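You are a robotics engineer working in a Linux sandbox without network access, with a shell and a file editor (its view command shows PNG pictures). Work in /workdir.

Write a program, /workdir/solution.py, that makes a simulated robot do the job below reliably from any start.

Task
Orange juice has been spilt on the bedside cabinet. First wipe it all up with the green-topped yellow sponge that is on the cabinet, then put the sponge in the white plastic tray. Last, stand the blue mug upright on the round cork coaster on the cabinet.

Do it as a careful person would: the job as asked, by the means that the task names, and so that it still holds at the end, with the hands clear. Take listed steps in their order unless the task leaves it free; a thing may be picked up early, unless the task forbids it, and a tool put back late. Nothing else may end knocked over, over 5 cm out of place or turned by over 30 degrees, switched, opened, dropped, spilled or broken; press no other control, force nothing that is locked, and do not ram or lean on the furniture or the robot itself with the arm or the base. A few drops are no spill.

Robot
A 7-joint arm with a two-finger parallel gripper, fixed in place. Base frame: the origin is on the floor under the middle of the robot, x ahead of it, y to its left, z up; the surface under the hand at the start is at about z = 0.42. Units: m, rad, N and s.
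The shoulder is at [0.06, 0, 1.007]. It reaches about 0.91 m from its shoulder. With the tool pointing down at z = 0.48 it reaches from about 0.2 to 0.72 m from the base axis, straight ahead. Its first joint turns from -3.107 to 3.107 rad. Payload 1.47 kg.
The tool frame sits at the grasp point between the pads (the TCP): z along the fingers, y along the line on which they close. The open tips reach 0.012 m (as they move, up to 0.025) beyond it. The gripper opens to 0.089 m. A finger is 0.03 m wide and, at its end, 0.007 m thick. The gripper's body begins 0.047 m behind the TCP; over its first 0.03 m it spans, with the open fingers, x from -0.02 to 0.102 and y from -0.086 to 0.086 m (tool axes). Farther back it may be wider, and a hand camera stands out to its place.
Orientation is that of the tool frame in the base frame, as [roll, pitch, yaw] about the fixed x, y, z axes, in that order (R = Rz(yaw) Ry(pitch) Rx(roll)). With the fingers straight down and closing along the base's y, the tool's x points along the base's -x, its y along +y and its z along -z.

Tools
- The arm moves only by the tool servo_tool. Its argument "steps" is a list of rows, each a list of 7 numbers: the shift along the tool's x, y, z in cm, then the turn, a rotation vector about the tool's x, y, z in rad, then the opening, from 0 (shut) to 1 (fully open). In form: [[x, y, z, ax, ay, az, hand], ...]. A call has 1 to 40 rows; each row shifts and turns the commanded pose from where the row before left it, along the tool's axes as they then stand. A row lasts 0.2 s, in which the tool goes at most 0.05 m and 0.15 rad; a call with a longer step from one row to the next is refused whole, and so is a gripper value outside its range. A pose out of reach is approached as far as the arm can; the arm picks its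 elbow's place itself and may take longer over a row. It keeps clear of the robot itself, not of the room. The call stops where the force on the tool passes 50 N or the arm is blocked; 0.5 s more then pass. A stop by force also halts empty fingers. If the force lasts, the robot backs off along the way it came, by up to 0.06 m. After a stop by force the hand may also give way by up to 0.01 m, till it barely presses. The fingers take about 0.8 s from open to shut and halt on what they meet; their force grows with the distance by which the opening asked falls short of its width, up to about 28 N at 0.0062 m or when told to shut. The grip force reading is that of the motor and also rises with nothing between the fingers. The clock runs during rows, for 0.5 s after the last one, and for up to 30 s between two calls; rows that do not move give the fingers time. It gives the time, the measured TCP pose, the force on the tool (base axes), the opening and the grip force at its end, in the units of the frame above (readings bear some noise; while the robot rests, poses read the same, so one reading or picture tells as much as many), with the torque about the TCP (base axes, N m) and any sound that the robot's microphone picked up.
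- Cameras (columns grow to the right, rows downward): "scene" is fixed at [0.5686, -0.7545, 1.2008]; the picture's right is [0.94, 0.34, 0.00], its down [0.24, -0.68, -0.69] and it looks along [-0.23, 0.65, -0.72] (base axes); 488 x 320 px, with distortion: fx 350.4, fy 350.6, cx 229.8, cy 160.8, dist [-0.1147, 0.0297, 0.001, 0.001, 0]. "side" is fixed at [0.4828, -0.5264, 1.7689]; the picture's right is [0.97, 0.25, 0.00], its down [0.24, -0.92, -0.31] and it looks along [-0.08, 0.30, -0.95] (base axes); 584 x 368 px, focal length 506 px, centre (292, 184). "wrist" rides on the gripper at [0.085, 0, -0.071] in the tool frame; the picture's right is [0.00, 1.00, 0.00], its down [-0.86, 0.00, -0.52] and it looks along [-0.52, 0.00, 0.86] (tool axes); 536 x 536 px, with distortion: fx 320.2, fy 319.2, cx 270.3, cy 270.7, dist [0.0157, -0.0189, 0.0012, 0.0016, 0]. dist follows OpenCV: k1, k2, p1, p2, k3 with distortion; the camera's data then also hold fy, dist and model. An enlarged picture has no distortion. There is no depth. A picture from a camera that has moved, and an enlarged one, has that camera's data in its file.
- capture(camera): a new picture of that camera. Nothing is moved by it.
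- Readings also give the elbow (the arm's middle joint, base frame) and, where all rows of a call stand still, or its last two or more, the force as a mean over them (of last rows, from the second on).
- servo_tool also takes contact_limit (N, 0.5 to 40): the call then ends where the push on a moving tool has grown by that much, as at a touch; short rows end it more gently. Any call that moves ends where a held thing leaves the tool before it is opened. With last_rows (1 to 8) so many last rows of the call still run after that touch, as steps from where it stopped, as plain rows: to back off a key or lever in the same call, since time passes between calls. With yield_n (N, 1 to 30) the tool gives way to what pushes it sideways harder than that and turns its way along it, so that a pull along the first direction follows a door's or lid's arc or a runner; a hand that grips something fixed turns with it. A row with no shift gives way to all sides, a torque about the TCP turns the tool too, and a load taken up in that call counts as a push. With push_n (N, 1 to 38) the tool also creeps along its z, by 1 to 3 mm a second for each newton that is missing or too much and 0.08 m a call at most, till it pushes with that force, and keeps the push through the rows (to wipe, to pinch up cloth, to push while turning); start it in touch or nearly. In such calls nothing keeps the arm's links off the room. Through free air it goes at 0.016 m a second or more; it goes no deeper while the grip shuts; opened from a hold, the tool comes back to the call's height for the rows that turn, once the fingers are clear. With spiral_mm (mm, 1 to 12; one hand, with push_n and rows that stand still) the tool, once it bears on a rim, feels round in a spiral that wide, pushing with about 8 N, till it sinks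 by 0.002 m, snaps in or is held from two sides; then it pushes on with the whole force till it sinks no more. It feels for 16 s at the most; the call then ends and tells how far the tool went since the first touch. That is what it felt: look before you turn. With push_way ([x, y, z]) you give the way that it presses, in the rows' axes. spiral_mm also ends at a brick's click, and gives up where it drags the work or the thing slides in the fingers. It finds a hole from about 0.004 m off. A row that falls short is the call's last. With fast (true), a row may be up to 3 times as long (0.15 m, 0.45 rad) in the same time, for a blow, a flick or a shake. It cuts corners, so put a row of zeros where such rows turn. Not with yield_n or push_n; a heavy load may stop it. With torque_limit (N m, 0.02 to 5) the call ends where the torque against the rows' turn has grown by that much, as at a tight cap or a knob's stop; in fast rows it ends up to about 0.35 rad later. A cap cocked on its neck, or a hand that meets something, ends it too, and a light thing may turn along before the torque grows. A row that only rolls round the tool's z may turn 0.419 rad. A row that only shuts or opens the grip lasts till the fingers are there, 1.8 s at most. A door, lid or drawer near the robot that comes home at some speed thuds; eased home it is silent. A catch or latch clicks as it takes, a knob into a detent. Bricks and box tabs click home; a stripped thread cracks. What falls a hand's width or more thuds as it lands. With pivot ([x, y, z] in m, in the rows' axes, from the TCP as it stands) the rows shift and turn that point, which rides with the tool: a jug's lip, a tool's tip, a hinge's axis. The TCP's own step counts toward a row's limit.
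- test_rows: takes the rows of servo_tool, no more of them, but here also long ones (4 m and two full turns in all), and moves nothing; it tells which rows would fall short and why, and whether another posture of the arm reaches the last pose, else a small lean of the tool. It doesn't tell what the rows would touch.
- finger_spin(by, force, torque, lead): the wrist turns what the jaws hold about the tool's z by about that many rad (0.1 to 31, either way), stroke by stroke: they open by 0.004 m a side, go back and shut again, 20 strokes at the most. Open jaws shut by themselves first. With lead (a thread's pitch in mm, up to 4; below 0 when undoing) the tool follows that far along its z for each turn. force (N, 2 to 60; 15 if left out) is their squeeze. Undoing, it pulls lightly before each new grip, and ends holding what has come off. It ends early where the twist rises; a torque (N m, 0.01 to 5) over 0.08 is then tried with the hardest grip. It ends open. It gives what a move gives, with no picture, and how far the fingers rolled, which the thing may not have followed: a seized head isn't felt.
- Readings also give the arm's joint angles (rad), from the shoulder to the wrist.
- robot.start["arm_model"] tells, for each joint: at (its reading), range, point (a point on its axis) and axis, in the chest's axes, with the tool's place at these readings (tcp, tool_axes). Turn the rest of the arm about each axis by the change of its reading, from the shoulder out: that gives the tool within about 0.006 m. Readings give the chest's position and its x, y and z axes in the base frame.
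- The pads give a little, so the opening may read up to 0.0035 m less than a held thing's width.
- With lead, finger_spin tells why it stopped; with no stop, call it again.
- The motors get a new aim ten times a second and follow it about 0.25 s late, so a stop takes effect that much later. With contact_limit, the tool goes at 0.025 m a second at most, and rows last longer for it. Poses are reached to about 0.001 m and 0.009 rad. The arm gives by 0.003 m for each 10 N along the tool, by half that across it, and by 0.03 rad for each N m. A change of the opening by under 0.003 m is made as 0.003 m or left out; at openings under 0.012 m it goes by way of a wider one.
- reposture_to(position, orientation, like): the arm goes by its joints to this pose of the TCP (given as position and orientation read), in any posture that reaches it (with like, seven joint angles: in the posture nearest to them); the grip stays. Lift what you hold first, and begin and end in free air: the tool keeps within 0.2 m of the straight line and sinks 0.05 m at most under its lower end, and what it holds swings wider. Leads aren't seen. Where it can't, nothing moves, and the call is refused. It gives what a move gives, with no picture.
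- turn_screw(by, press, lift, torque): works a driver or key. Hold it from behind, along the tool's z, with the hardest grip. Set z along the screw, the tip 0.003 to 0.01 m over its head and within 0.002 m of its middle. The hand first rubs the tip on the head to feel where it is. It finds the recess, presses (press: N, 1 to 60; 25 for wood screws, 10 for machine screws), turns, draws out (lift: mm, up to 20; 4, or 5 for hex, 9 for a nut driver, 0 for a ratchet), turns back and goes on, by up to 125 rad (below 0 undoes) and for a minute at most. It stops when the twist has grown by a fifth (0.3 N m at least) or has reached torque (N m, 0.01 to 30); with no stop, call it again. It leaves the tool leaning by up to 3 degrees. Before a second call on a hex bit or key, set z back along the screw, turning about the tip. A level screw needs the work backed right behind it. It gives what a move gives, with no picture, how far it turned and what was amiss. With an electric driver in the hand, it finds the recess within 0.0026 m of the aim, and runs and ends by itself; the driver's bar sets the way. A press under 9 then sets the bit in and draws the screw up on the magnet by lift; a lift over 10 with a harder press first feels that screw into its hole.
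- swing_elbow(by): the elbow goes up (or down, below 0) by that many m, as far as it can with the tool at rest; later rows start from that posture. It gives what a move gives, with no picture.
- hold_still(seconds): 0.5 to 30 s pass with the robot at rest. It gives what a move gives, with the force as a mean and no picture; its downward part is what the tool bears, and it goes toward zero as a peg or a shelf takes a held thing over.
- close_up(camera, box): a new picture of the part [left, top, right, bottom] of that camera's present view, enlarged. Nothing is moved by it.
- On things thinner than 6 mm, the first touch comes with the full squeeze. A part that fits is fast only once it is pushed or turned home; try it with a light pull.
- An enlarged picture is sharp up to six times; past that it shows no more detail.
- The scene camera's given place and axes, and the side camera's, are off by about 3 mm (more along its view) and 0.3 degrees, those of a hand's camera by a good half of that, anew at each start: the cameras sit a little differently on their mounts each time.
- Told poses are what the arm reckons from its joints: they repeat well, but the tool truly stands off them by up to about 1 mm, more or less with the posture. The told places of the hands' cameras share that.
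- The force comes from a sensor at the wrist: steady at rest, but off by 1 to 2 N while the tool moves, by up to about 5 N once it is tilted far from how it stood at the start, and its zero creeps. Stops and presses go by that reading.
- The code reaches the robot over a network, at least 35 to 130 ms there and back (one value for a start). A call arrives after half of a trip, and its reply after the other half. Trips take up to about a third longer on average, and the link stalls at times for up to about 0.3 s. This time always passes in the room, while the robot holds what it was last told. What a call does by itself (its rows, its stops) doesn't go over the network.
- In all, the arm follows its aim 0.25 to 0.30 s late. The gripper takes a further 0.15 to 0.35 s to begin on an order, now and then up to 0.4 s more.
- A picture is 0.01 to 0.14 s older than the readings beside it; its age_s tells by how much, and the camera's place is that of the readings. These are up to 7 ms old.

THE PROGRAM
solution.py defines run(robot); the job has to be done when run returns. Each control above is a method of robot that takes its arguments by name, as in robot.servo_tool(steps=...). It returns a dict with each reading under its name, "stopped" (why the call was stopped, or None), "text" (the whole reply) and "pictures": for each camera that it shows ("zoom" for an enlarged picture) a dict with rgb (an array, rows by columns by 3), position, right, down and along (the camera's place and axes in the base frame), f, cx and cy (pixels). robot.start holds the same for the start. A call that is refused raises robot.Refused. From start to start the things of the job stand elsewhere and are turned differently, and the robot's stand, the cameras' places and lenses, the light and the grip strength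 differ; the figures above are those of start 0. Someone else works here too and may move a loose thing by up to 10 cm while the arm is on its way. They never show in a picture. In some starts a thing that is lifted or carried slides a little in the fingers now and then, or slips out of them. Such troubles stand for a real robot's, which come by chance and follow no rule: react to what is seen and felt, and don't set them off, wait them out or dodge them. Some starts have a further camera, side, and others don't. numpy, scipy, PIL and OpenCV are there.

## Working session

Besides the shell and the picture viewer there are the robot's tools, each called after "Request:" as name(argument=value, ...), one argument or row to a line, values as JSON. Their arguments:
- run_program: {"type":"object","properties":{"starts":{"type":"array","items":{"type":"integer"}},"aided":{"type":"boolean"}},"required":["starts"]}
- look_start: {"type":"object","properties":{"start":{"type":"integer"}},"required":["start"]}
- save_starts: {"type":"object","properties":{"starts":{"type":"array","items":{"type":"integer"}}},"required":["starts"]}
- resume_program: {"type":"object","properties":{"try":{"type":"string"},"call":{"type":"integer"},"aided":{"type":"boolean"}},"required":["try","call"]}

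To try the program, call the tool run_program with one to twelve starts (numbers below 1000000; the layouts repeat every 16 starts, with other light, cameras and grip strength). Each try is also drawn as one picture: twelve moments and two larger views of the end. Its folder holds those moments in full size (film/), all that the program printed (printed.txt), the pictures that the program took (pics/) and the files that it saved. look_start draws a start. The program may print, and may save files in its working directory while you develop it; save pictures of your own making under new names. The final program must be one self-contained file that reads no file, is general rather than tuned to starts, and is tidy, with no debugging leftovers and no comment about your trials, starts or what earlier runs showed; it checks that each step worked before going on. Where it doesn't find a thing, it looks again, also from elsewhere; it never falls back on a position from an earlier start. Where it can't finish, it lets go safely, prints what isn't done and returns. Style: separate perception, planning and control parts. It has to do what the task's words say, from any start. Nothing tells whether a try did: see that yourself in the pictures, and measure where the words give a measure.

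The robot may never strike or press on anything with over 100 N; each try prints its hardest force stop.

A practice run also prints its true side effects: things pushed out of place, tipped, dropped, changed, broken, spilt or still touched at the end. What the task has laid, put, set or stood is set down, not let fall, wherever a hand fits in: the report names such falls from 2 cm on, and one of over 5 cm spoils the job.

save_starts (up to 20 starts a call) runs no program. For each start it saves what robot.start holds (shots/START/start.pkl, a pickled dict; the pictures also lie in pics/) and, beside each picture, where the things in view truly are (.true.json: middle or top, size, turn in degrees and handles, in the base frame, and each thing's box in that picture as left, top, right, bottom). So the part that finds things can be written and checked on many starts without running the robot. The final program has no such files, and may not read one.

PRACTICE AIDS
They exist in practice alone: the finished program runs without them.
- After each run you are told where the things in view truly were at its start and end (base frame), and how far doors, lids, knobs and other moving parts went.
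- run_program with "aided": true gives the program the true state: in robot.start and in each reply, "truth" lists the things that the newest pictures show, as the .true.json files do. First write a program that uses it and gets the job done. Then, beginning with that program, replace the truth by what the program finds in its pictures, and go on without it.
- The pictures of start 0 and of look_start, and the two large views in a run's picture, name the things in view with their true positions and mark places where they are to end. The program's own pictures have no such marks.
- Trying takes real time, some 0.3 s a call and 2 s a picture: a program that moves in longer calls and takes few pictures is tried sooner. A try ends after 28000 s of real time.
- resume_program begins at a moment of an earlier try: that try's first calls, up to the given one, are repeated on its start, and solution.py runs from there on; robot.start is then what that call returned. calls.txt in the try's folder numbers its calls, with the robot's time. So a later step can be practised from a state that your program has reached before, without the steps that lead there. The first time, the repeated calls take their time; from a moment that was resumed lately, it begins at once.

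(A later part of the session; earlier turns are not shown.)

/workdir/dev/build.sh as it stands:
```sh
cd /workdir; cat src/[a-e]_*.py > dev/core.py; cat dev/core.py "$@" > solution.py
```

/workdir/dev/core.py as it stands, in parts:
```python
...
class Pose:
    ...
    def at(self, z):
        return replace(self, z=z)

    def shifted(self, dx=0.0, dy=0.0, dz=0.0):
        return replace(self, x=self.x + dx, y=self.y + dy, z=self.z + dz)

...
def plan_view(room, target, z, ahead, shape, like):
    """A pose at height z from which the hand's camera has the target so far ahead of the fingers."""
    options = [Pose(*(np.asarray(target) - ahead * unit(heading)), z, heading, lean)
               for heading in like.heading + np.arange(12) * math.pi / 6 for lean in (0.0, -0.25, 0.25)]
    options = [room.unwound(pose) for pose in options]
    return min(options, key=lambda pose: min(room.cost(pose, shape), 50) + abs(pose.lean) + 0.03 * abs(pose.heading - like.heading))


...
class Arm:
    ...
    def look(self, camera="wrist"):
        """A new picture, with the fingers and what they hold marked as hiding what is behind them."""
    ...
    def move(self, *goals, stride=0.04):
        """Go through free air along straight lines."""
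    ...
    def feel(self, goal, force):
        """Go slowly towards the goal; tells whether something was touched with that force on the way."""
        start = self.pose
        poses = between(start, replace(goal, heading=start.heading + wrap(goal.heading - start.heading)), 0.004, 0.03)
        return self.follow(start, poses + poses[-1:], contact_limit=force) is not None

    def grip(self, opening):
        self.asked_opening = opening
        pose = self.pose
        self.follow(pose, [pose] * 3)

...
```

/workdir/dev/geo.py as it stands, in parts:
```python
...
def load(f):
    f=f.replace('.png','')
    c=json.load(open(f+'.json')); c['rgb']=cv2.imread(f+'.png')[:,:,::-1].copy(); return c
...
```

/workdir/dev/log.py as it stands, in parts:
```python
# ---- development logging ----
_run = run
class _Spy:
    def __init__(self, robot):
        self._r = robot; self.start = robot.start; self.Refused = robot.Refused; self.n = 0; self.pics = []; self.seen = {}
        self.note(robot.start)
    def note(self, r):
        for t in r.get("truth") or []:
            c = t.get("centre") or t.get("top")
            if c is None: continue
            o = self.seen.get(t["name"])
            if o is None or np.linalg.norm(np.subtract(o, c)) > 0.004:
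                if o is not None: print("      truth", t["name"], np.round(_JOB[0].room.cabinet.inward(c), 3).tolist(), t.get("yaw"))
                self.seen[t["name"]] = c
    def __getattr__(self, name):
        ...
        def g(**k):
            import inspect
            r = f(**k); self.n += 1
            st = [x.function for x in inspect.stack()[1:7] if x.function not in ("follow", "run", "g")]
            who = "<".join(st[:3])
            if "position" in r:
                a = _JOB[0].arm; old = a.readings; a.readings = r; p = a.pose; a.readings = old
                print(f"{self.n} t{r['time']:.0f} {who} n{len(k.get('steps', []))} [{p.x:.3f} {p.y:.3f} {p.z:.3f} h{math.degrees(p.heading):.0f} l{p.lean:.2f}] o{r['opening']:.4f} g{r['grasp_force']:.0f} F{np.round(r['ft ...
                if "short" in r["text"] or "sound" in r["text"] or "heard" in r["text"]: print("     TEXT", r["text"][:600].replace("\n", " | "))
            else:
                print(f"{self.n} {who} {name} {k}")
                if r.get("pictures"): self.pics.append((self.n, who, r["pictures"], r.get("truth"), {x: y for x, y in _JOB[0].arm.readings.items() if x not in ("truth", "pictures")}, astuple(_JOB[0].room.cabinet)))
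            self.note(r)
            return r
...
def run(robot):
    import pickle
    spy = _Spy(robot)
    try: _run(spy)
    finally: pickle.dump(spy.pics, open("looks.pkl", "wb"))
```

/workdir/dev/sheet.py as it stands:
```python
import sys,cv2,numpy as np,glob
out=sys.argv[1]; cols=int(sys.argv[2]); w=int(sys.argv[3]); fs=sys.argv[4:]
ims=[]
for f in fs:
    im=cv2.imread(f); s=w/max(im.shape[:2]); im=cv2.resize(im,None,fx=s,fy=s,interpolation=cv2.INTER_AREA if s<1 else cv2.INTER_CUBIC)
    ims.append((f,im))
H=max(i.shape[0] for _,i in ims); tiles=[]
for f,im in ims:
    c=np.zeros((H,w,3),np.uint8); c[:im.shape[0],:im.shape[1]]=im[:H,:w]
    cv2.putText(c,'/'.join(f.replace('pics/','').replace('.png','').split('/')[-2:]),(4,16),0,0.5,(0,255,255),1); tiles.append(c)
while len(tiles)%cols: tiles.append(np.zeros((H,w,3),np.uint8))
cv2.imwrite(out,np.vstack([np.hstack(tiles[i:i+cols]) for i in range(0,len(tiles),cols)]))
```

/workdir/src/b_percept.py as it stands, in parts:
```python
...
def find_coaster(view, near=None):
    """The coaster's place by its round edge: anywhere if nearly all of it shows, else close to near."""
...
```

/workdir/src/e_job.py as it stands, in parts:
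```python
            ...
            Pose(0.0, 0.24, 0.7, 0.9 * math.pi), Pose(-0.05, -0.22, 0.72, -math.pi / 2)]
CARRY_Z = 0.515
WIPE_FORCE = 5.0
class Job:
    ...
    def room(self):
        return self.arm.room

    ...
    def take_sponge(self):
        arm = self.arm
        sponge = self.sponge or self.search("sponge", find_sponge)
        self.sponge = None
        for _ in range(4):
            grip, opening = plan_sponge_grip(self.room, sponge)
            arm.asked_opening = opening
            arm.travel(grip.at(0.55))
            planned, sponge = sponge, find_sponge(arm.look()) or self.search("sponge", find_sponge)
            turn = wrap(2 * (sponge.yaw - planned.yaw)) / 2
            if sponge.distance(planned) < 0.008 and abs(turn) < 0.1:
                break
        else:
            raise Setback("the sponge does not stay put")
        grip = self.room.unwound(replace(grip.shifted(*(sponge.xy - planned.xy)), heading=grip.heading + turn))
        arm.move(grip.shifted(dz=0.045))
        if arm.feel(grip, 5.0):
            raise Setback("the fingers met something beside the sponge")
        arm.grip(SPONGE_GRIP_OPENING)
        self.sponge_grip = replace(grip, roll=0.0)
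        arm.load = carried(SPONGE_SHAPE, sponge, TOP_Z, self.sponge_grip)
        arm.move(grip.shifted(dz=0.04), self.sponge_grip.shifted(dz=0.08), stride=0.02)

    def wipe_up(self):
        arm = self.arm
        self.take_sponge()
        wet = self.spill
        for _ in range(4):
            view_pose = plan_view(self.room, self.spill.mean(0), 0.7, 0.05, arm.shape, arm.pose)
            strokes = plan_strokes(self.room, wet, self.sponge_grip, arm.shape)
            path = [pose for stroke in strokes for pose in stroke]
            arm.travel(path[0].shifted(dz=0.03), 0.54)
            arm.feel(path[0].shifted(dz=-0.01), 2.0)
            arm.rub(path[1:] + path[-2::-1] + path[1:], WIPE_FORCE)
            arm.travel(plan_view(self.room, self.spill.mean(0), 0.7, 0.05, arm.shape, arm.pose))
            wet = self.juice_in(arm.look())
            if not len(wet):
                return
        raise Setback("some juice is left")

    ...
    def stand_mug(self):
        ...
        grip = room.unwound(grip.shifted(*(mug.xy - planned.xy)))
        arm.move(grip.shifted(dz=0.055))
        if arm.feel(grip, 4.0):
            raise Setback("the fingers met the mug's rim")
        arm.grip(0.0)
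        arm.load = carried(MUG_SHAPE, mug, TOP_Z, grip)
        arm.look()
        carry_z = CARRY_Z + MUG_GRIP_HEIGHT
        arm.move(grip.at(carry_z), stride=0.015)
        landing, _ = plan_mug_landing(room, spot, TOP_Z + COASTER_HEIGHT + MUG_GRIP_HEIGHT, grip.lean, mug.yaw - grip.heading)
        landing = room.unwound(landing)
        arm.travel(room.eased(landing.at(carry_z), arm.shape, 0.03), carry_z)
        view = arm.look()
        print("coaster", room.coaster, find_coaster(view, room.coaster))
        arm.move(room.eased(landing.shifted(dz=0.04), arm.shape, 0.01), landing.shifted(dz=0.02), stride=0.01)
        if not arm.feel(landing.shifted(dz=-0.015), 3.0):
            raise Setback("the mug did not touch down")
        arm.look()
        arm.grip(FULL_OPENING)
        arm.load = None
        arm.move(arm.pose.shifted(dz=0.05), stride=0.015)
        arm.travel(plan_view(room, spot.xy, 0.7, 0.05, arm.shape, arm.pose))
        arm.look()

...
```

```bash
cd /workdir && cut -c1-260 runs/010_start0/printed.txt | head -60; ls runs/010_start0/pics | grep png
```

```text
1 t5 move<travel<get_bearings n19 [0.000 0.261 0.800 h90 l-0.00] o0.0887 g0 F[0.0, -0.1, -0.1] J[-0.2, 0.3, 0.6, 2.2, -0.3, 0.7, -1.0] 
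2 look<get_bearings<<module> capture {'camera': 'wrist'}
3 look<get_bearings<<module> capture {'camera': 'wrist'}
4 t9 move<travel<take_sponge n12 [0.033 0.176 0.550 h90 l0.00] o0.0887 g0 F[0.1, -0.2, -0.2] J[0.0, 1.0, 0.1, 2.0, -0.6, 0.2, -0.9] 
5 look<take_sponge<wipe_up capture {'camera': 'wrist'}
6 t10 move<take_sponge<wipe_up n4 [0.034 0.176 0.500 h90 l-0.01] o0.0887 g0 F[-0.2, 0.0, -0.2] J[0.0, 1.2, 0.1, 1.8, -0.6, 0.2, -0.9] 
7 t14 feel<take_sponge<wipe_up n13 [0.034 0.176 0.456 h90 l-0.00] o0.0887 g0 F[-0.3, -0.2, -0.1] J[0.1, 1.3, 0.1, 1.7, -0.6, 0.1, -0.9] 
8 t16 grip<take_sponge<wipe_up n3 [0.036 0.176 0.458 h90 l-0.00] o0.0440 g8 F[-1.0, -0.1, 4.5] J[0.1, 1.3, 0.1, 1.7, -0.6, 0.1, -0.9] 
9 t17 move<take_sponge<wipe_up n6 [0.033 0.176 0.532 h90 l0.01] o0.0432 g6 F[0.1, -0.3, -0.4] J[0.0, 1.1, 0.1, 1.9, -0.6, 0.2, -0.9] 
      truth sponge [0.033, 0.175, 0.506] None
10 t20 move<travel<wipe_up n8 [-0.056 0.177 0.485 h90 l-0.00] o0.0432 g6 F[0.2, 0.0, -0.4] J[0.2, 1.1, -0.1, 2.1, -0.6, -0.1, -0.7] 
      truth sponge [-0.056, 0.176, 0.459] None
11 t22 feel<wipe_up<<module> n12 [-0.055 0.177 0.463 h90 l-0.00] o0.0432 g6 F[0.3, 0.1, 0.9] J[0.2, 1.2, -0.1, 2.0, -0.6, -0.1, -0.7] stopped in row 8: the force on the tool changed by as much as was asked; the commanded pose now lies on the row's line, as far
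      truth sponge [-0.055, 0.176, 0.438] None
12 t31 rub<wipe_up<<module> n40 [-0.105 0.227 0.457 h90 l0.01] o0.0440 g8 F[0.1, 2.6, 4.7] J[0.5, 1.2, -0.1, 2.1, -0.5, -0.3, -0.6] 
      truth sponge [-0.105, 0.228, 0.436] None
13 t40 rub<wipe_up<<module> n40 [-0.116 0.182 0.457 h90 l0.00] o0.0440 g8 F[-2.4, 2.7, 5.3] J[0.4, 1.3, -0.2, 2.2, -0.6, -0.3, -0.7] 
      truth sponge [-0.118, 0.183, 0.436] None
14 t48 rub<wipe_up<<module> n40 [-0.055 0.181 0.457 h90 l0.00] o0.0440 g8 F[-0.1, 3.5, 5.1] J[0.2, 1.2, -0.1, 2.0, -0.6, -0.1, -0.7] 
      truth sponge [-0.055, 0.182, 0.436] None
15 t57 rub<wipe_up<<module> n40 [-0.111 0.182 0.457 h90 l0.00] o0.0440 g8 F[2.8, 2.3, 4.9] J[0.4, 1.3, -0.2, 2.2, -0.6, -0.3, -0.7] 
      truth sponge [-0.109, 0.182, 0.436] None
16 t61 rub<wipe_up<<module> n19 [-0.138 0.203 0.457 h90 l0.01] o0.0440 g8 F[0.2, 3.7, 5.7] J[0.5, 1.3, -0.2, 2.2, -0.5, -0.4, -0.6] 
      truth sponge [-0.138, 0.204, 0.436] None
17 t65 move<travel<wipe_up n14 [-0.096 0.203 0.698 h90 l-0.00] o0.0432 g6 F[0.1, 0.0, -0.4] J[-0.0, 0.4, 0.3, 2.6, -0.5, 0.2, -0.8] 
      truth sponge [-0.096, 0.202, 0.671] None
18 look<wipe_up<<module> capture {'camera': 'wrist'}
19 t69 move<travel<stow_sponge n16 [0.003 -0.008 0.551 h90 l-0.01] o0.0432 g6 F[0.0, 0.0, -0.5] J[-0.3, 1.0, 0.1, 2.1, -0.6, 0.1, -1.3] 
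      truth sponge [0.003, -0.009, 0.524] None
20 t70 move<stow_sponge<<module> n4 [0.003 -0.007 0.510 h90 l-0.01] o0.0432 g6 F[0.2, 0.1, -0.2] J[-0.3, 1.1, 0.0, 2.0, -0.6, 0.1, -1.3] 
      truth sponge [0.003, -0.009, 0.483] None
21 t73 feel<stow_sponge<<module> n16 [0.003 -0.008 0.471 h90 l-0.00] o0.0432 g6 F[0.2, -0.2, 0.8] J[-0.3, 1.2, 0.0, 1.9, -0.6, 0.0, -1.3] stopped in row 12: the force on the tool changed by as much as was asked; the commanded pose now lies on the row's line, a
      truth sponge [0.003, -0.009, 0.445] None
22 t75 grip<stow_sponge<<module> n3 [0.003 -0.008 0.470 h90 l-0.00] o0.0887 g0 F[0.0, -0.2, -0.3] J[-0.3, 1.2, 0.0, 1.9, -0.6, 0.0, -1.3] 
23 t77 move<stow_sponge<<module> n7 [0.002 -0.008 0.660 h90 l-0.00] o0.0887 g0 F[0.0, -0.2, -0.2] J[-0.5, 0.6, 0.3, 2.3, -0.5, 0.3, -1.4] 
24 look<stow_sponge<<module> capture {'camera': 'wrist'}
25 look<stand_mug<<module> capture {'camera': 'scene'}
26 t81 move<travel<search n18 [-0.099 -0.357 0.720 h0 l0.00] o0.0887 g0 F[0.2, 0.0, -0.3] J[-0.9, 0.6, 0.0, 1.9, -0.0, 0.6, -0.9] 
27 look<search<stand_mug capture {'camera': 'wrist'}
28 t85 move<travel<stand_mug n12 [-0.116 -0.334 0.570 h32 l-0.21] o0.0887 g0 F[0.1, 0.0, -0.1] J[-0.8, 1.0, -0.1, 1.8, -0.4, 0.4, -1.0] 
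      truth mug [-0.068, -0.324, 0.467] 13.0
29 look<stand_mug<<module> capture {'camera': 'wrist'}
30 t88 move<travel<search n12 [-0.116 -0.333 0.721 h-0 l-0.00] o0.0887 g0 F[0.2, -0.1, -0.3] J[-0.9, 0.6, 0.0, 2.0, -0.0, 0.5, -0.9] 
31 look<search<stand_mug capture {'camera': 'wrist'}
32 t92 move<travel<stand_mug n10 [-0.085 -0.326 0.570 h12 l-0.20] o0.0887 g0 F[0.0, -0.2, 0.0] J[-0.7, 1.1, -0.1, 1.7, -0.2, 0.5, -0.8] 
33 look<stand_mug<<module> capture {'camera': 'wrist'}
34 t93 move<stand_mug<<module> n3 [-0.086 -0.327 0.545 h12 l-0.20] o0.0887 g0 F[0.0, -0.2, -0.3] J[-0.7, 1.1, -0.1, 1.6, -0.2, 0.5, -0.8] 
35 t97 feel<stand_mug<<module> n15 [-0.085 -0.327 0.490 h12 l-0.20] o0.0887 g0 F[0.1, -0.1, -0.1] J[-0.7, 1.3, -0.1, 1.5, -0.2, 0.5, -0.8] 
36 t99 grip<stand_mug<<module> n3 [-0.085 -0.328 0.491 h12 l-0.20] o0.0772 g28 F[0.5, -0.2, 0.1] J[-0.7, 1.3, -0.1, 1.5, -0.2, 0.5, -0.8] 
37 look<stand_mug<<module> capture {'camera': 'wrist'}
38 t101 move<stand_mug<<module> n9 [-0.085 -0.328 0.585 h12 l-0.20] o0.0772 g28 F[0.0, -0.2, -3.0] J[-0.7, 1.0, -0.1, 1.7, -0.2, 0.5, -0.8] 
      truth mug [-0.069, -0.324, 0.559] 12.0
39 t110 move<travel<stand_mug n40 [0.026 0.224 0.585 h150 l-0.20] o0.0772 g28 F[0.1, -0.6, -3.1] J[0.2, 0.9, 0.0, 2.0, -1.1, 0.2, -1.3] 
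      truth mug [0.013, 0.232, 0.545] 150.0
40 t112 move<travel<stand_mug n7 [0.136 0.225 0.585 h150 l-0.20] o0.0772 g28 F[0.2, -0.4, -3.3] J[0.0, 1.1, 0.2, 1.6, -0.9, 0.4, -1.7] 
      truth mug [0.123, 0.232, 0.545] 150.0
41 look<stand_mug<<module> capture {'camera': 'wrist'}
coaster Place(x=np.float64(0.13720000000000002), y=np.float64(0.224), yaw=0.0) Place(x=np.float64(0.13560000000000003), y=np.float64(0.2232), yaw=0.0)
42 t115 move<stand_mug<<module> n10 [0.137 0.223 0.516 h150 l-0.20] o0.0772 g28 F[0.2, -0.2, -3.2] J[0.1, 1.3, 0.2, 1.5, -0.9, 0.4, -1.6] 
      truth mug [0.124, 0.231, 0.476] 150.0
000_scene.png
000_side.png
000_wrist.png
003_wrist.png
004_wrist.png
006_wrist.png
027_wrist.png
035_wrist.png
036_scene.png
038_wrist.png
041_wrist.png
043_wrist.png
046_wrist.png
051_wrist.png
056_wrist.png
060_wrist.png
065_wrist.png
```

View /workdir/runs/010_start0/film.png

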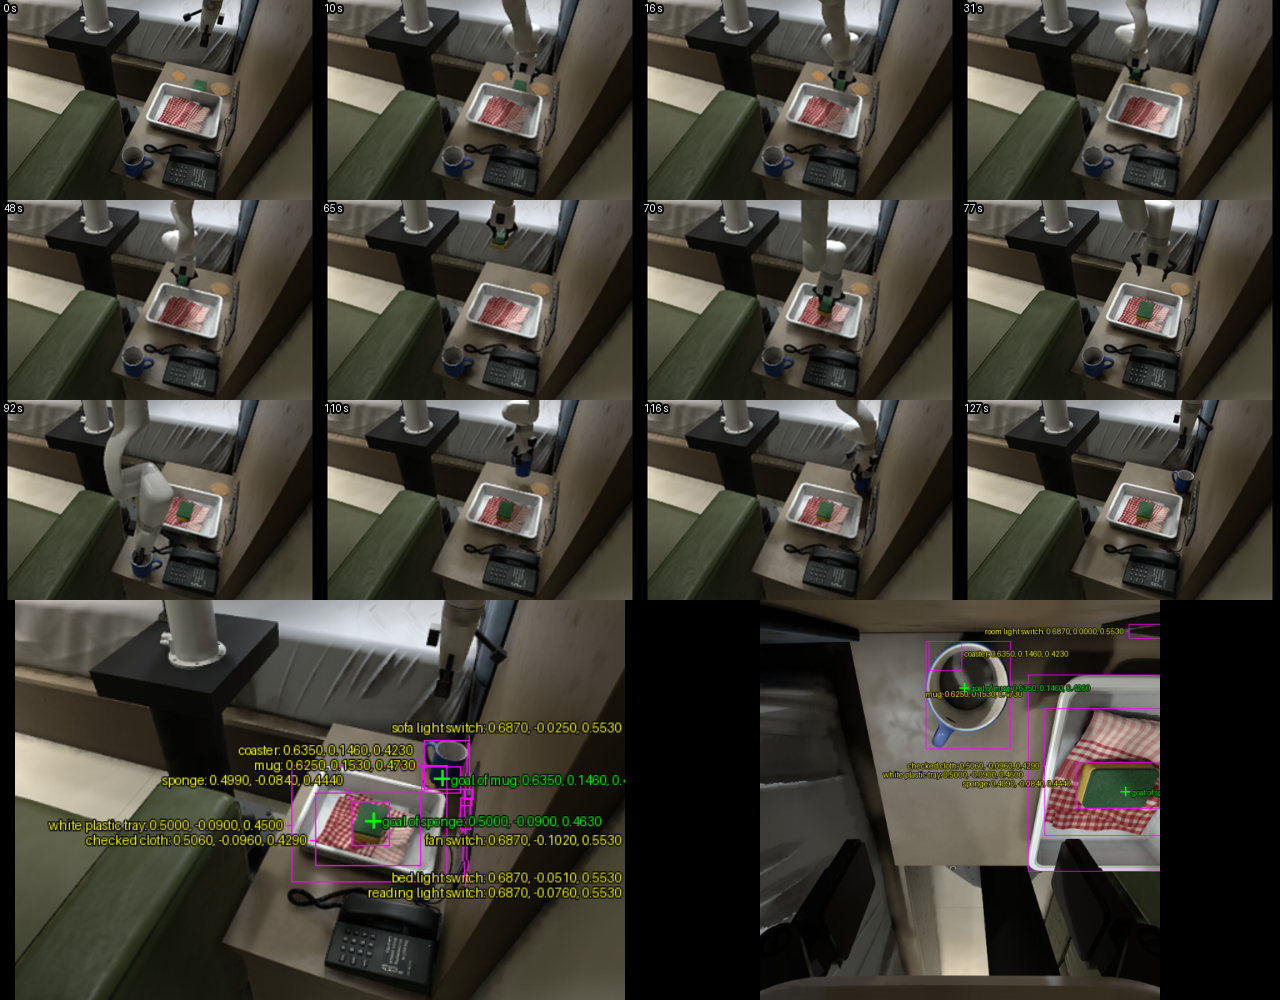

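```bash
cd /workdir && P=runs/010_start0/pics; python dev/sheet.py dev/o.png 4 400 $P/006_wrist.png $P/027_wrist.png $P/035_wrist.png $P/046_wrist.png $P/051_wrist.png $P/056_wrist.png $P/060_wrist.png $P/065_wrist.png; python - <<'E'
import pickle
L=pickle.load(open('/workdir/runs/010_start0/looks.pkl','rb'))
for n,who,p,t,st,c in L[-4:]:
    print(n,[x for x in t if x['name']=='mug'], st['torque'], st['ft_force'])
E
```

```text
37 [{'name': 'mug', 'centre': [0.428, -0.399, 0.468], 'size': [0.116, 0.078, 0.095], 'yaw': 13.0, 'tilt': 0, 'foot_top_z': [0.42, 0.515], 'handles': [[0.481, -0.387, 0.475]]}] [-0.05, 0.03, 0.01] [0.5, -0.2, 0.1]
41 [{'name': 'mug', 'centre': [0.619, 0.157, 0.545], 'size': [0.116, 0.078, 0.095], 'yaw': 150.0, 'tilt': 5, 'foot_top_z': [0.492, 0.598], 'handles': [[0.573, 0.185, 0.548]]}] [0.04, 0.02, 0.0] [0.2, -0.4, -3.3]
44 [{'name': 'mug', 'centre': [0.62, 0.157, 0.475], 'size': [0.116, 0.078, 0.095], 'yaw': 150.0, 'tilt': 5, 'foot_top_z': [0.422, 0.528], 'handles': [[0.574, 0.184, 0.477]]}] [-0.02, 0.01, 0.0] [-0.1, 0.1, -2.8]
48 [{'name': 'mug', 'centre': [0.625, 0.153, 0.473], 'size': [0.116, 0.078, 0.095], 'yaw': 150.0, 'tilt': 0, 'foot_top_z': [0.426, 0.521], 'handles': [[0.579, 0.18, 0.481]]}] [0.01, -0.01, 0.0] [-0.1, -0.2, -0.3]
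```

View /workdir/dev/o.png

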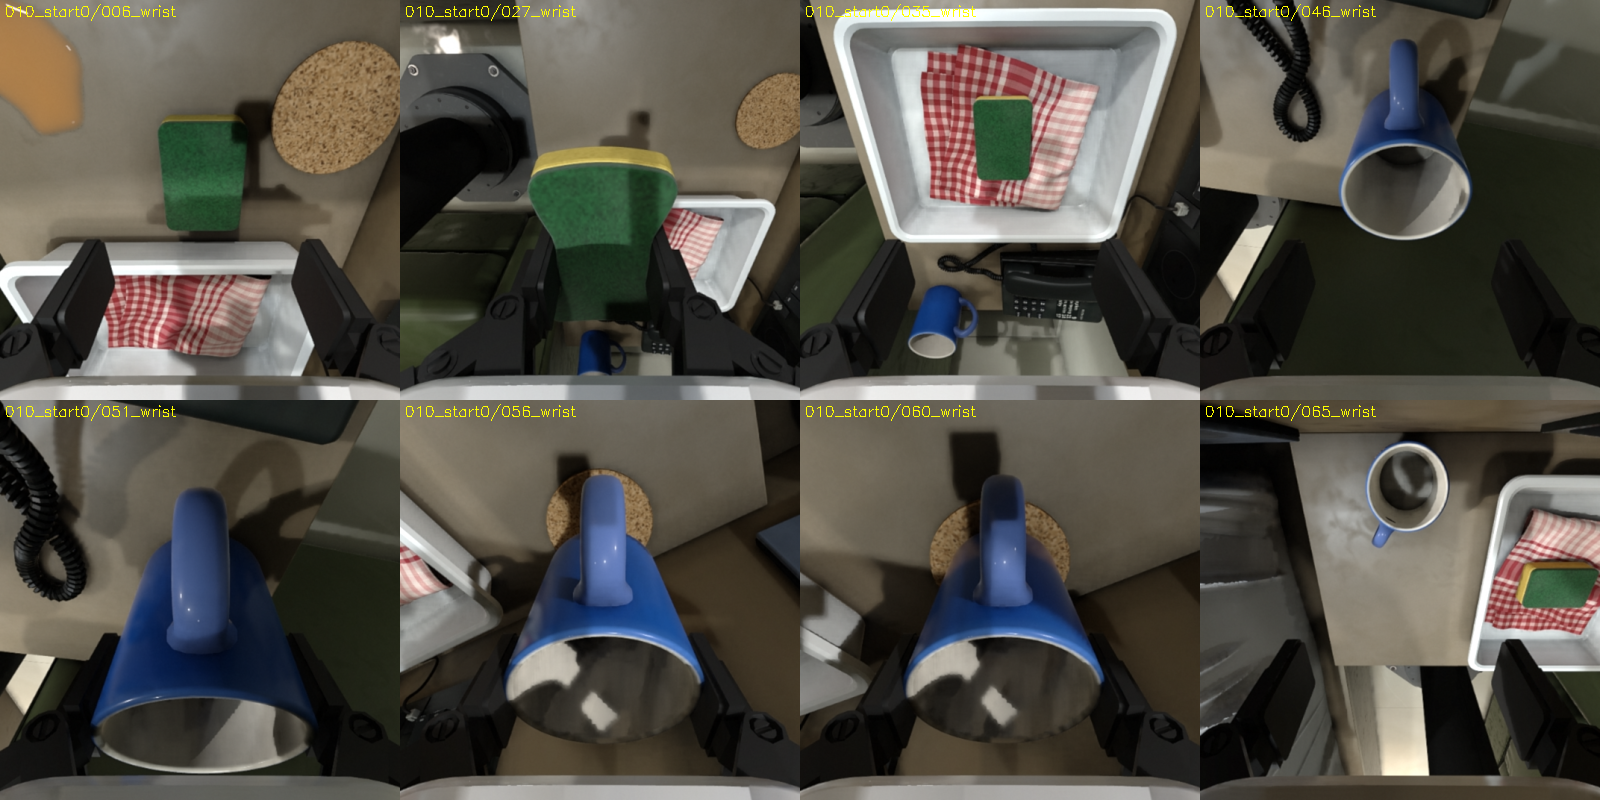

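```bash
cd /workdir && python - <<'E'
p='dev/log.py'; s=open(p).read()
s=s.replace("_run = run\n","_run = run\n_LOG = []\ndef _print(*a): _LOG.append(' '.join(str(x) for x in a))\n")
s=s.replace(" print("," _print(")
s=s.replace('''t.get("yaw"))''','''t.get("yaw"), "tilt", t.get("tilt"))''')
s=s.replace('''    finally: pickle.dump(spy.pics, open("looks.pkl", "wb"))''','''    finally:
        pickle.dump(spy.pics, open("looks.pkl", "wb")); open("log.txt", "w").write("\\n".join(_LOG) + "\\n")''')
s=s.replace('''r["stopped"] or "")''','''(r["stopped"] or "")[:110])''')
open(p,'w').write(s)
p='src/e_job.py'; s=open(p).read()
s=s.replace('''        print("coaster", room.coaster, find_coaster(view, room.coaster))\n''','')
s=s.replace('''            view_pose = plan_view(self.room, self.spill.mean(0), 0.7, 0.05, arm.shape, arm.pose)\n''','')
s=s.replace('''        arm.move(grip.at(carry_z), stride=0.015)
''','''        arm.move(grip.at(carry_z), stride=0.015)
        arm.look()
''').replace("CARRY_Z = 0.515","CARRY_Z = 0.525")
s=s.replace('''landing.shifted(dz=0.02), stride=0.01)''','''stride=0.01)
        arm.feel(landing.shifted(dz=0.025), 3.0)''')
s=s.replace('''self.sponge_grip.shifted(dz=0.08), stride=0.02)
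''','''self.sponge_grip.shifted(dz=0.08), stride=0.02)
        arm.look()
''')
open(p,'w').write(s)
E
sh dev/build.sh dev/log.py && python -c "import solution"
```

```text
(no output)
```

Request:
run_program(
  starts=[1,2,3,4,5,6],
  aided=true,
)

```text
start 1: the program ran to its end; ended at 129 s after 47 calls; force stops 0; side effects: none; picture: runs/011_start1/film.png
truly, at the start (base frame, m): sponge middle [0.53, 0.1, 0.436]; white plastic tray middle [0.5, -0.09, 0.45], turned -90.0 degrees; mug middle [0.37, -0.398, 0.467], turned -90.0 degrees; coaster top [0.645, 0.239, 0.426], turned 8.0 degrees; checked cloth middle [0.506, -0.096, 0.429], its own corners [[0.418, 0.008, 0.427], [0.409, -0.011, 0.429], [0.461, 0.008, 0.426], [0.453, 0.014, 0.432]], 26% lying open; fan switch middle [0.687, -0.102, 0.553], turned to -7.0 degrees (shut -7.0, open 7.0); reading light switch middle [0.687, -0.077, 0.553], turned to -7.0 degrees (shut -7.0, open 7.0); bed light switch middle [0.687, -0.051, 0.553], turned to 7.0 degrees (shut -7.0, open 7.0); sofa light switch middle [0.687, -0.026, 0.553], turned to 7.0 degrees (shut -7.0, open 7.0); room light switch middle [0.687, 0.0, 0.553], turned to 7.0 degrees (shut -7.0, open 7.0); telephone line plug middle [0.686, -0.134, 0.523], turned -90.0 degrees; coiled handset cord middle [0.464, -0.297, 0.43]; telephone handset middle [0.588, -0.313, 0.466], turned -88.0 degrees; telephone line cord middle [0.655, -0.217, 0.435]; star key middle [0.523, -0.363, 0.45], slid to -0.0 (shut 0.0, open 0.002); seven key middle [0.539, -0.362, 0.451], slid to -0.0 (shut 0.0, open 0.002)
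truly, at the end (base frame, m): sponge middle [0.502, -0.084, 0.444]; white plastic tray middle [0.5, -0.09, 0.45], turned -90.0 degrees; mug middle [0.621, 0.237, 0.473], turned 168.0 degrees; coaster top [0.645, 0.239, 0.426], turned 8.0 degrees; coaster middle [0.645, 0.239, 0.423], turned 8.0 degrees; room light switch middle [0.687, 0.0, 0.553], turned to 7.0 degrees (shut -7.0, open 7.0); sofa light switch middle [0.687, -0.026, 0.553], turned to 7.0 degrees (shut -7.0, open 7.0); bed light switch middle [0.687, -0.051, 0.553], turned to 7.0 degrees (shut -7.0, open 7.0); reading light switch middle [0.687, -0.077, 0.553], turned to -7.0 degrees (shut -7.0, open 7.0); fan switch middle [0.687, -0.102, 0.553], turned to -7.0 degrees (shut -7.0, open 7.0); checked cloth middle [0.506, -0.096, 0.429], its own corners [[0.418, 0.008, 0.427], [0.409, -0.011, 0.428], [0.461, 0.008, 0.426], [0.453, 0.014, 0.431]], 26% lying open
truly, parts that move: fan switch turns from -7 (shut) to 7 (open) degrees: -7 at the start, -7 to -7 on the way, -7 at the end; reading light switch turns from -7 (shut) to 7 (open) degrees: -7 at the start, -7 to -7 on the way, -7 at the end; bed light switch turns from -7 (shut) to 7 (open) degrees: 7 at the start, 7 to 7 on the way, 7 at the end; sofa light switch turns from -7 (shut) to 7 (open) degrees: 7 at the start, 7 to 7 on the way, 7 at the end; room light switch turns from -7 (shut) to 7 (open) degrees: 7 at the start, 7 to 7 on the way, 7 at the end; star key slides from 0 (shut) to 2 (open) mm: -0 at the start, -0 to -0 on the way, -0 at the end; seven key slides from 0 (shut) to 2 (open) mm: -0 at the start, -0 to -0 on the way, -0 at the end; upper bedside drawer slides from 0 (shut) to 260 (open) mm: 0 at the start, 0 to 0 on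 the way, 0 at the end

start 2: the program ran to its end; ended at 121 s after 46 calls; force stops 0; side effects: none; picture: runs/011_start2/film.png
truly, at the start (base frame, m): sponge middle [0.48, 0.1, 0.436]; white plastic tray middle [0.45, -0.09, 0.45], turned -90.0 degrees; mug middle [0.32, -0.398, 0.467], turned -90.0 degrees; coaster top [0.579, 0.163, 0.426], turned 94.0 degrees; room light switch middle [0.637, 0.0, 0.553], turned to 7.0 degrees (shut -7.0, open 7.0); sofa light switch middle [0.637, -0.026, 0.553], turned to 7.0 degrees (shut -7.0, open 7.0); bed light switch middle [0.637, -0.051, 0.553], turned to 7.0 degrees (shut -7.0, open 7.0); reading light switch middle [0.637, -0.077, 0.553], turned to -7.0 degrees (shut -7.0, open 7.0); fan switch middle [0.637, -0.102, 0.553], turned to -7.0 degrees (shut -7.0, open 7.0); checked cloth middle [0.456, -0.096, 0.429], its own corners [[0.368, 0.008, 0.427], [0.359, -0.011, 0.429], [0.411, 0.008, 0.426], [0.403, 0.014, 0.432]], 26% lying open; coaster middle [0.579, 0.163, 0.423], turned 94.0 degrees
truly, at the end (base frame, m): sponge middle [0.449, -0.084, 0.444]; white plastic tray middle [0.45, -0.09, 0.45], turned -90.0 degrees; mug middle [0.572, 0.183, 0.473], turned 117.0 degrees; coaster top [0.579, 0.163, 0.426], turned 94.0 degrees; room light switch middle [0.637, 0.0, 0.553], turned to 7.0 degrees (shut -7.0, open 7.0); sofa light switch middle [0.637, -0.026, 0.553], turned to 7.0 degrees (shut -7.0, open 7.0); bed light switch middle [0.637, -0.051, 0.553], turned to 7.0 degrees (shut -7.0, open 7.0); reading light switch middle [0.637, -0.077, 0.553], turned to -7.0 degrees (shut -7.0, open 7.0); coaster middle [0.579, 0.163, 0.423], turned 94.0 degrees; fan switch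 middle [0.637, -0.102, 0.553], turned to -7.0 degrees (shut -7.0, open 7.0); telephone line plug middle [0.636, -0.134, 0.523], turned -90.0 degrees; checked cloth middle [0.456, -0.096, 0.429], its own corners [[0.368, 0.008, 0.427], [0.359, -0.011, 0.428], [0.411, 0.008, 0.426], [0.403, 0.014, 0.432]], 26% lying open; telephone line cord middle [0.605, -0.217, 0.435]; upper bedside drawer middle [0.416, 0.015, 0.285], slid to 0.0 (shut 0.0, open 0.26)
truly, parts that move: room light switch turns from -7 (shut) to 7 (open) degrees: 7 at the start, 7 to 7 on the way, 7 at the end; sofa light switch turns from -7 (shut) to 7 (open) degrees: 7 at the start, 7 to 7 on the way, 7 at the end; bed light switch turns from -7 (shut) to 7 (open) degrees: 7 at the start, 7 to 7 on the way, 7 at the end; reading light switch turns from -7 (shut) to 7 (open) degrees: -7 at the start, -7 to -7 on the way, -7 at the end; fan switch turns from -7 (shut) to 7 (open) degrees: -7 at the start, -7 to -7 on the way, -7 at the end; upper bedside drawer slides from 0 (shut) to 260 (open) mm: 0 at the start, 0 to 0 on the way, 0 at the end; zero key slides from 0 (shut) to 2 (open) mm: -0 at the start, -0 to -0 on the way, -0 at the end; eight key slides from 0 (shut) to 2 (open) mm: -0 at the start, -0 to -0 on the way, -0 at the end

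start 3: the program ran to its end; ended at 120 s after 46 calls; force stops 0; side effects: none; picture: runs/011_start3/film.png
truly, at the start (base frame, m): sponge middle [0.41, 0.552, 0.436]; white plastic tray middle [0.523, 0.396, 0.45], turned -45.0 degrees; mug middle [0.674, 0.097, 0.467], turned -55.0 degrees; coaster top [0.34, 0.674, 0.426], turned 102.0 degrees
truly, at the end (base frame, m): sponge middle [0.517, 0.398, 0.444]; white plastic tray middle [0.523, 0.396, 0.45], turned -45.0 degrees; mug middle [0.341, 0.693, 0.473], turned 82.0 degrees; coaster top [0.34, 0.674, 0.426], turned 102.0 degrees; coaster middle [0.34, 0.674, 0.423], turned 102.0 degrees; room light switch middle [0.592, 0.592, 0.553], turned to 7.0 degrees (shut -7.0, open 7.0); sofa light switch middle [0.61, 0.574, 0.553], turned to 7.0 degrees (shut -7.0, open 7.0); bed light switch middle [0.628, 0.556, 0.553], turned to 7.0 degrees (shut -7.0, open 7.0); reading light switch middle [0.646, 0.538, 0.553], turned to -7.0 degrees (shut -7.0, open 7.0); fan switch middle [0.664, 0.52, 0.553], turned to -7.0 degrees (shut -7.0, open 7.0); checked cloth middle [0.532, 0.396, 0.429], its own corners [[0.396, 0.408, 0.427], [0.403, 0.387, 0.429], [0.426, 0.438, 0.426], [0.416, 0.437, 0.432]], 26% lying open
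truly, parts that move: room light switch turns from -7 (shut) to 7 (open) degrees: 7 at the start, 7 to 7 on the way, 7 at the end; sofa light switch turns from -7 (shut) to 7 (open) degrees: 7 at the start, 7 to 7 on the way, 7 at the end; bed light switch turns from -7 (shut) to 7 (open) degrees: 7 at the start, 7 to 7 on the way, 7 at the end; reading light switch turns from -7 (shut) to 7 (open) degrees: -7 at the start, -7 to -7 on the way, -7 at the end; fan switch turns from -7 (shut) to 7 (open) degrees: -7 at the start, -7 to -7 on the way, -7 at the end; lower bedside drawer slides from 0 (shut) to 260 (open) mm: 0 at the start, 0 to 0 on the way, 0 at the end; four key slides from 0 (shut) to 2 (open) mm: -0 at the start, -0 to -0 on the way, -0 at the end; one key slides from 0 (shut) to 2 (open) mm: -0 at the start, -0 to -0 on the way, -0 at the end

start 4: the program ran to its end; ended at 54 s after 16 calls; force stops 0; side effects: sponge is still touched; picture: runs/011_start4/film.png
truly, at the start (base frame, m): sponge middle [0.398, 0.1, 0.436]; white plastic tray middle [0.4, -0.09, 0.45], turned -90.0 degrees; mug middle [0.27, -0.398, 0.467], turned -90.0 degrees; coaster top [0.545, 0.232, 0.426], turned 129.0 degrees; fan switch middle [0.587, -0.102, 0.553], turned to -7.0 degrees (shut -7.0, open 7.0); telephone line plug middle [0.586, -0.134, 0.523], turned -90.0 degrees; reading light switch middle [0.587, -0.077, 0.553], turned to -7.0 degrees (shut -7.0, open 7.0); bed light switch middle [0.587, -0.051, 0.553], turned to 7.0 degrees (shut -7.0, open 7.0); telephone handset middle [0.488, -0.313, 0.466], turned -88.0 degrees; sofa light switch middle [0.587, -0.026, 0.553], turned to 7.0 degrees (shut -7.0, open 7.0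); one key middle [0.47, -0.361, 0.455], slid to -0.0 (shut 0.0, open 0.002); room light switch middle [0.587, 0.0, 0.553], turned to 7.0 degrees (shut -7.0, open 7.0); four key middle [0.454, -0.362, 0.453], slid to -0.0 (shut 0.0, open 0.002); telephone line cord middle [0.555, -0.217, 0.435]; seven key middle [0.439, -0.362, 0.451], slid to -0.0 (shut 0.0, open 0.002); star key middle [0.423, -0.363, 0.45], slid to -0.0 (shut 0.0, open 0.002)
truly, at the end (base frame, m): sponge middle [0.317, 0.255, 0.436]; white plastic tray middle [0.4, -0.09, 0.45], turned -90.0 degrees; mug middle [0.27, -0.398, 0.467], turned -90.0 degrees; coaster top [0.545, 0.232, 0.426], turned 129.0 degrees; coaster middle [0.545, 0.232, 0.423], turned 129.0 degrees; upper bedside drawer middle [0.366, 0.015, 0.285], slid to 0.0 (shut 0.0, open 0.26); checked cloth middle [0.406, -0.096, 0.429], its own corners [[0.318, 0.008, 0.427], [0.309, -0.011, 0.429], [0.361, 0.008, 0.426], [0.353, 0.014, 0.432]], 26% lying open; lower bedside drawer middle [0.366, 0.015, 0.122], slid to 0.0 (shut 0.0, open 0.26)
truly, parts that move: fan switch turns from -7 (shut) to 7 (open) degrees: -7 at the start, -7 to -7 on the way, -7 at the end; reading light switch turns from -7 (shut) to 7 (open) degrees: -7 at the start, -7 to -7 on the way, -7 at the end; bed light switch turns from -7 (shut) to 7 (open) degrees: 7 at the start, 7 to 7 on the way, 7 at the end; sofa light switch turns from -7 (shut) to 7 (open) degrees: 7 at the start, 7 to 7 on the way, 7 at the end; one key slides from 0 (shut) to 2 (open) mm: -0 at the start, -0 to -0 on the way, -0 at the end; room light switch turns from -7 (shut) to 7 (open) degrees: 7 at the start, 7 to 7 on the way, 7 at the end; four key slides from 0 (shut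) to 2 (open) mm: -0 at the start, -0 to -0 on the way, -0 at the end; seven key slides from 0 (shut) to 2 (open) mm: -0 at the start, -0 to -0 on the way, -0 at the end
Not done: the wiping stopped: stopped in row 14: the arm was blocked; the commanded pose is now the measured one

start 5: the program ran to its end; ended at 118 s after 46 calls; force stops 0; side effects: none; picture: runs/011_start5/film.png
truly, at the start (base frame, m): sponge middle [0.43, 0.1, 0.436]; white plastic tray middle [0.4, -0.09, 0.45], turned -90.0 degrees; mug middle [0.277, -0.383, 0.467], turned -9.0 degrees; coaster top [0.437, 0.221, 0.426], turned -86.0 degrees; room light switch middle [0.587, 0.0, 0.553], turned to 7.0 degrees (shut -7.0, open 7.0); sofa light switch middle [0.587, -0.026, 0.553], turned to 7.0 degrees (shut -7.0, open 7.0); bed light switch middle [0.587, -0.051, 0.553], turned to 7.0 degrees (shut -7.0, open 7.0); reading light switch middle [0.587, -0.077, 0.553], turned to -7.0 degrees (shut -7.0, open 7.0); fan switch middle [0.587, -0.102, 0.553], turned to -7.0 degrees (shut -7.0, open 7.0); coaster middle [0.437, 0.221, 0.423], turned -86.0 degrees; telephone line plug middle [0.586, -0.134, 0.523], turned -90.0 degrees; checked cloth middle [0.406, -0.096, 0.429], its own corners [[0.318, 0.008, 0.427], [0.309, -0.011, 0.429], [0.361, 0.008, 0.426], [0.353, 0.014, 0.432]], 26% lying open; telephone line cord middle [0.555, -0.217, 0.435]
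truly, at the end (base frame, m): sponge middle [0.398, -0.083, 0.444]; white plastic tray middle [0.4, -0.09, 0.45], turned -90.0 degrees; mug middle [0.452, 0.233, 0.473], turned 31.0 degrees; coaster top [0.437, 0.221, 0.426], turned -86.0 degrees; coaster middle [0.437, 0.221, 0.423], turned -86.0 degrees; room light switch middle [0.587, 0.0, 0.553], turned to 7.0 degrees (shut -7.0, open 7.0); sofa light switch middle [0.587, -0.026, 0.553], turned to 7.0 degrees (shut -7.0, open 7.0); bed light switch middle [0.587, -0.051, 0.553], turned to 7.0 degrees (shut -7.0, open 7.0); reading light switch middle [0.587, -0.077, 0.553], turned to -7.0 degrees (shut -7.0, open 7.0); fan switch middle [0.587, -0.102, 0.553], turned to -7.0 degrees (shut -7.0, open 7.0); checked cloth middle [0.406, -0.096, 0.429], its own corners [[0.318, 0.008, 0.427], [0.309, -0.011, 0.429], [0.361, 0.008, 0.426], [0.352, 0.014, 0.432]], 26% lying open
truly, parts that move: room light switch turns from -7 (shut) to 7 (open) degrees: 7 at the start, 7 to 7 on the way, 7 at the end; sofa light switch turns from -7 (shut) to 7 (open) degrees: 7 at the start, 7 to 7 on the way, 7 at the end; bed light switch turns from -7 (shut) to 7 (open) degrees: 7 at the start, 7 to 7 on the way, 7 at the end; reading light switch turns from -7 (shut) to 7 (open) degrees: -7 at the start, -7 to -7 on the way, -7 at the end; fan switch turns from -7 (shut) to 7 (open) degrees: -7 at the start, -7 to -7 on the way, -7 at the end; lower bedside drawer slides from 0 (shut) to 260 (open) mm: 0 at the start, 0 to 0 on the way, 0 at the end; zero key slides from 0 (shut) to 2 (open) mm: -0 at the start, -0 to -0 on the way, -0 at the end; eight key slides from 0 (shut) to 2 (open) mm: -0 at the start, -0 to -0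 on the way, -0 at the end

start 6: the program ran to its end; ended at 133 s after 48 calls; force stops 0; side effects: none; picture: runs/011_start6/film.png
truly, at the start (base frame, m): sponge middle [0.493, 0.102, 0.436]; white plastic tray middle [0.45, -0.09, 0.45], turned -90.0 degrees; mug middle [0.32, -0.398, 0.467], turned -90.0 degrees; coaster top [0.538, 0.242, 0.426], turned 160.0 degrees; fan switch middle [0.637, -0.102, 0.553], turned to -7.0 degrees (shut -7.0, open 7.0); reading light switch middle [0.637, -0.077, 0.553], turned to -7.0 degrees (shut -7.0, open 7.0); bed light switch middle [0.637, -0.051, 0.553], turned to 7.0 degrees (shut -7.0, open 7.0); telephone line plug middle [0.636, -0.134, 0.523], turned -90.0 degrees; sofa light switch middle [0.637, -0.026, 0.553], turned to 7.0 degrees (shut -7.0, open 7.0); checked cloth middle [0.456, -0.096, 0.429], its own corners [[0.368, 0.008, 0.427], [0.359, -0.011, 0.429], [0.411, 0.008, 0.426], [0.403, 0.014, 0.432]], 26% lying open; room light switch middle [0.637, 0.0, 0.553], turned to 7.0 degrees (shut -7.0, open 7.0); telephone handset middle [0.538, -0.313, 0.466], turned -88.0 degrees; coiled handset cord middle [0.414, -0.297, 0.43]; star key middle [0.473, -0.363, 0.45], slid to -0.0 (shut 0.0, open 0.002); seven key middle [0.489, -0.362, 0.451], slid to -0.0 (shut 0.0, open 0.002); four key middle [0.504, -0.362, 0.453], slid to -0.0 (shut 0.0, open 0.002)
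truly, at the end (base frame, m): sponge middle [0.451, -0.085, 0.444]; white plastic tray middle [0.45, -0.09, 0.45], turned -90.0 degrees; mug middle [0.521, 0.24, 0.473], turned -172.0 degrees; coaster top [0.538, 0.242, 0.426], turned 160.0 degrees; coaster middle [0.538, 0.242, 0.423], turned 160.0 degrees; room light switch middle [0.637, 0.0, 0.553], turned to 7.0 degrees (shut -7.0, open 7.0); sofa light switch middle [0.637, -0.026, 0.553], turned to 7.0 degrees (shut -7.0, open 7.0); bed light switch middle [0.637, -0.051, 0.553], turned to 7.0 degrees (shut -7.0, open 7.0); reading light switch middle [0.637, -0.077, 0.553], turned to -7.0 degrees (shut -7.0, open 7.0); fan switch middle [0.637, -0.102, 0.553], turned to -7.0 degrees (shut -7.0, open 7.0)
truly, parts that move: fan switch turns from -7 (shut) to 7 (open) degrees: -7 at the start, -7 to -7 on the way, -7 at the end; reading light switch turns from -7 (shut) to 7 (open) degrees: -7 at the start, -7 to -7 on the way, -7 at the end; bed light switch turns from -7 (shut) to 7 (open) degrees: 7 at the start, 7 to 7 on the way, 7 at the end; sofa light switch turns from -7 (shut) to 7 (open) degrees: 7 at the start, 7 to 7 on the way, 7 at the end; room light switch turns from -7 (shut) to 7 (open) degrees: 7 at the start, 7 to 7 on the way, 7 at the end; star key slides from 0 (shut) to 2 (open) mm: -0 at the start, -0 to -0 on the way, -0 at the end; seven key slides from 0 (shut) to 2 (open) mm: -0 at the start, -0 to -0 on the way, -0 at the end; four key slides from 0 (shut) to 2 (open) mm: -0 at the start, -0 to -0 on the way, -0 at the end
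```

```bash
cd /workdir; cut -c1-230 runs/011_start4/log.txt; for s in 1 2 3 5 6; do echo == $s; grep -n "truth mug\|truth coaster\|TEXT" runs/011_start$s/log.txt | cut -c1-200; done
```

```text
1 t10 move<travel<get_bearings n40 [0.000 0.261 0.800 h90 l-0.00] o0.0888 g0 F[0.0, -0.2, 0.2] J[0.5, 0.0, 0.0, 2.6, -0.0, 0.5, -1.1] 
2 t11 move<travel<get_bearings n2 [0.000 0.260 0.800 h90 l-0.00] o0.0888 g0 F[-0.1, -0.2, 0.1] J[0.5, 0.0, 0.0, 2.6, -0.0, 0.5, -1.1] 
3 look<get_bearings<<module> capture {'camera': 'wrist'}
4 look<get_bearings<<module> capture {'camera': 'wrist'}
5 t17 move<travel<take_sponge n23 [0.002 0.185 0.550 h-6 l-0.00] o0.0888 g0 F[0.0, 0.1, 0.2] J[0.3, 0.9, 0.0, 2.4, 0.1, -0.2, 0.3] 
6 look<take_sponge<wipe_up capture {'camera': 'wrist'}
7 t18 move<take_sponge<wipe_up n4 [0.004 0.184 0.500 h-6 l-0.00] o0.0888 g0 F[-0.2, -0.2, 0.1] J[0.3, 1.1, 0.0, 2.3, 0.1, -0.2, 0.3] 
8 t22 feel<take_sponge<wipe_up n13 [0.004 0.184 0.455 h-6 l-0.00] o0.0888 g0 F[0.0, -0.2, 0.3] J[0.3, 1.2, 0.0, 2.2, 0.1, -0.3, 0.3] 
9 t24 grip<take_sponge<wipe_up n3 [0.005 0.184 0.457 h-6 l-0.00] o0.0440 g9 F[-0.3, -0.1, 5.6] J[0.3, 1.2, 0.0, 2.2, 0.1, -0.3, 0.3] 
      truth sponge [0.004, 0.184, 0.436] None tilt None
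10 t26 move<take_sponge<wipe_up n6 [0.004 0.184 0.533 h-6 l-0.00] o0.0432 g6 F[-0.1, -0.1, 0.0] J[0.3, 1.0, 0.0, 2.4, 0.1, -0.2, 0.3] 
      truth sponge [0.003, 0.184, 0.506] None tilt None
11 look<take_sponge<wipe_up capture {'camera': 'wrist'}
12 t31 move<travel<wipe_up n11 [-0.150 0.211 0.485 h0 l0.00] o0.0432 g6 F[0.2, 0.1, 0.4] J[1.0, 1.1, -0.1, 2.2, 2.7, 0.2, -1.8] 
      truth sponge [-0.151, 0.211, 0.459] None tilt None
13 t33 feel<wipe_up<<module> n12 [-0.151 0.212 0.463 h0 l-0.00] o0.0432 g7 F[0.1, 0.0, 1.5] J[1.0, 1.2, -0.1, 2.2, 2.7, 0.3, -1.8] stopped in row 8: the force on the tool changed by as much as was asked; the commanded pose now lie
      truth sponge [-0.151, 0.212, 0.438] None tilt None
14 t42 rub<wipe_up<<module> n40 [-0.016 0.253 0.457 h0 l-0.00] o0.0436 g8 F[-1.4, -2.9, 5.2] J[0.5, 1.3, 0.1, 1.7, 2.3, -0.2, -1.7] 
      truth sponge [-0.017, 0.252, 0.436] None tilt None
15 t50 rub<wipe_up<<module> n40 [-0.150 0.316 0.457 h0 l-0.00] o0.0436 g8 F[-2.4, -1.1, 5.2] J[1.1, 1.2, -0.0, 2.0, 2.4, 0.1, -1.3] 
      truth sponge [-0.151, 0.315, 0.436] None tilt None
16 t54 rub<wipe_up<<module> n40 [-0.078 0.334 0.459 h-0 l0.01] o0.0436 g7 F[0.5, -0.6, 3.2] J[0.9, 1.3, 0.1, 1.8, 2.1, -0.1, -1.2] stopped in row 14: the arm was blocked; the commanded pose is now the measured one
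      truth sponge [-0.078, 0.334, 0.436] None tilt None
== 1
49:      truth mug [-0.128, -0.315, 0.573] -90.0 tilt 0
52:      truth mug [0.094, 0.306, 0.568] 169.0 tilt 2
55:      truth mug [0.113, 0.315, 0.51] 168.0 tilt 3
57:      truth mug [0.123, 0.32, 0.495] 168.0 tilt 2
59:      truth mug [0.122, 0.319, 0.474] 168.0 tilt 2
== 2
48:      truth mug [-0.128, -0.325, 0.571] -90.0 tilt 0
51:      truth mug [0.125, 0.255, 0.569] 117.0 tilt 0
54:      truth mug [0.125, 0.256, 0.512] 117.0 tilt 0
56:      truth mug [0.125, 0.256, 0.497] 117.0 tilt 0
58:      truth mug [0.125, 0.255, 0.474] 117.0 tilt 0
== 3
48:      truth mug [-0.1, -0.325, 0.572] -55.0 tilt 0
51:      truth mug [0.088, 0.331, 0.571] 82.0 tilt 0
54:      truth mug [0.087, 0.331, 0.513] 83.0 tilt 0
56:      truth mug [0.087, 0.332, 0.498] 82.0 tilt 0
58:      truth mug [0.086, 0.332, 0.474] 82.0 tilt 0
== 5
48:      truth mug [-0.118, -0.306, 0.572] -9.0 tilt 0
51:      truth mug [0.05, 0.314, 0.572] 31.0 tilt 0
54:      truth mug [0.058, 0.311, 0.513] 31.0 tilt 0
56:      truth mug [0.058, 0.31, 0.499] 31.0 tilt 0
58:      truth mug [0.058, 0.311, 0.474] 31.0 tilt 0
== 6
52:      truth mug [-0.127, -0.314, 0.572] -91.0 tilt 0
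55:      truth mug [0.073, 0.322, 0.56] -171.0 tilt 3
58:      truth mug [0.073, 0.322, 0.498] -171.0 tilt 4
60:      truth mug [0.072, 0.321, 0.483] -171.0 tilt 4
62:      truth mug [0.072, 0.321, 0.475] -171.0 tilt 3
65:      truth mug [0.075, 0.324, 0.473] -172.0 tilt 0
```

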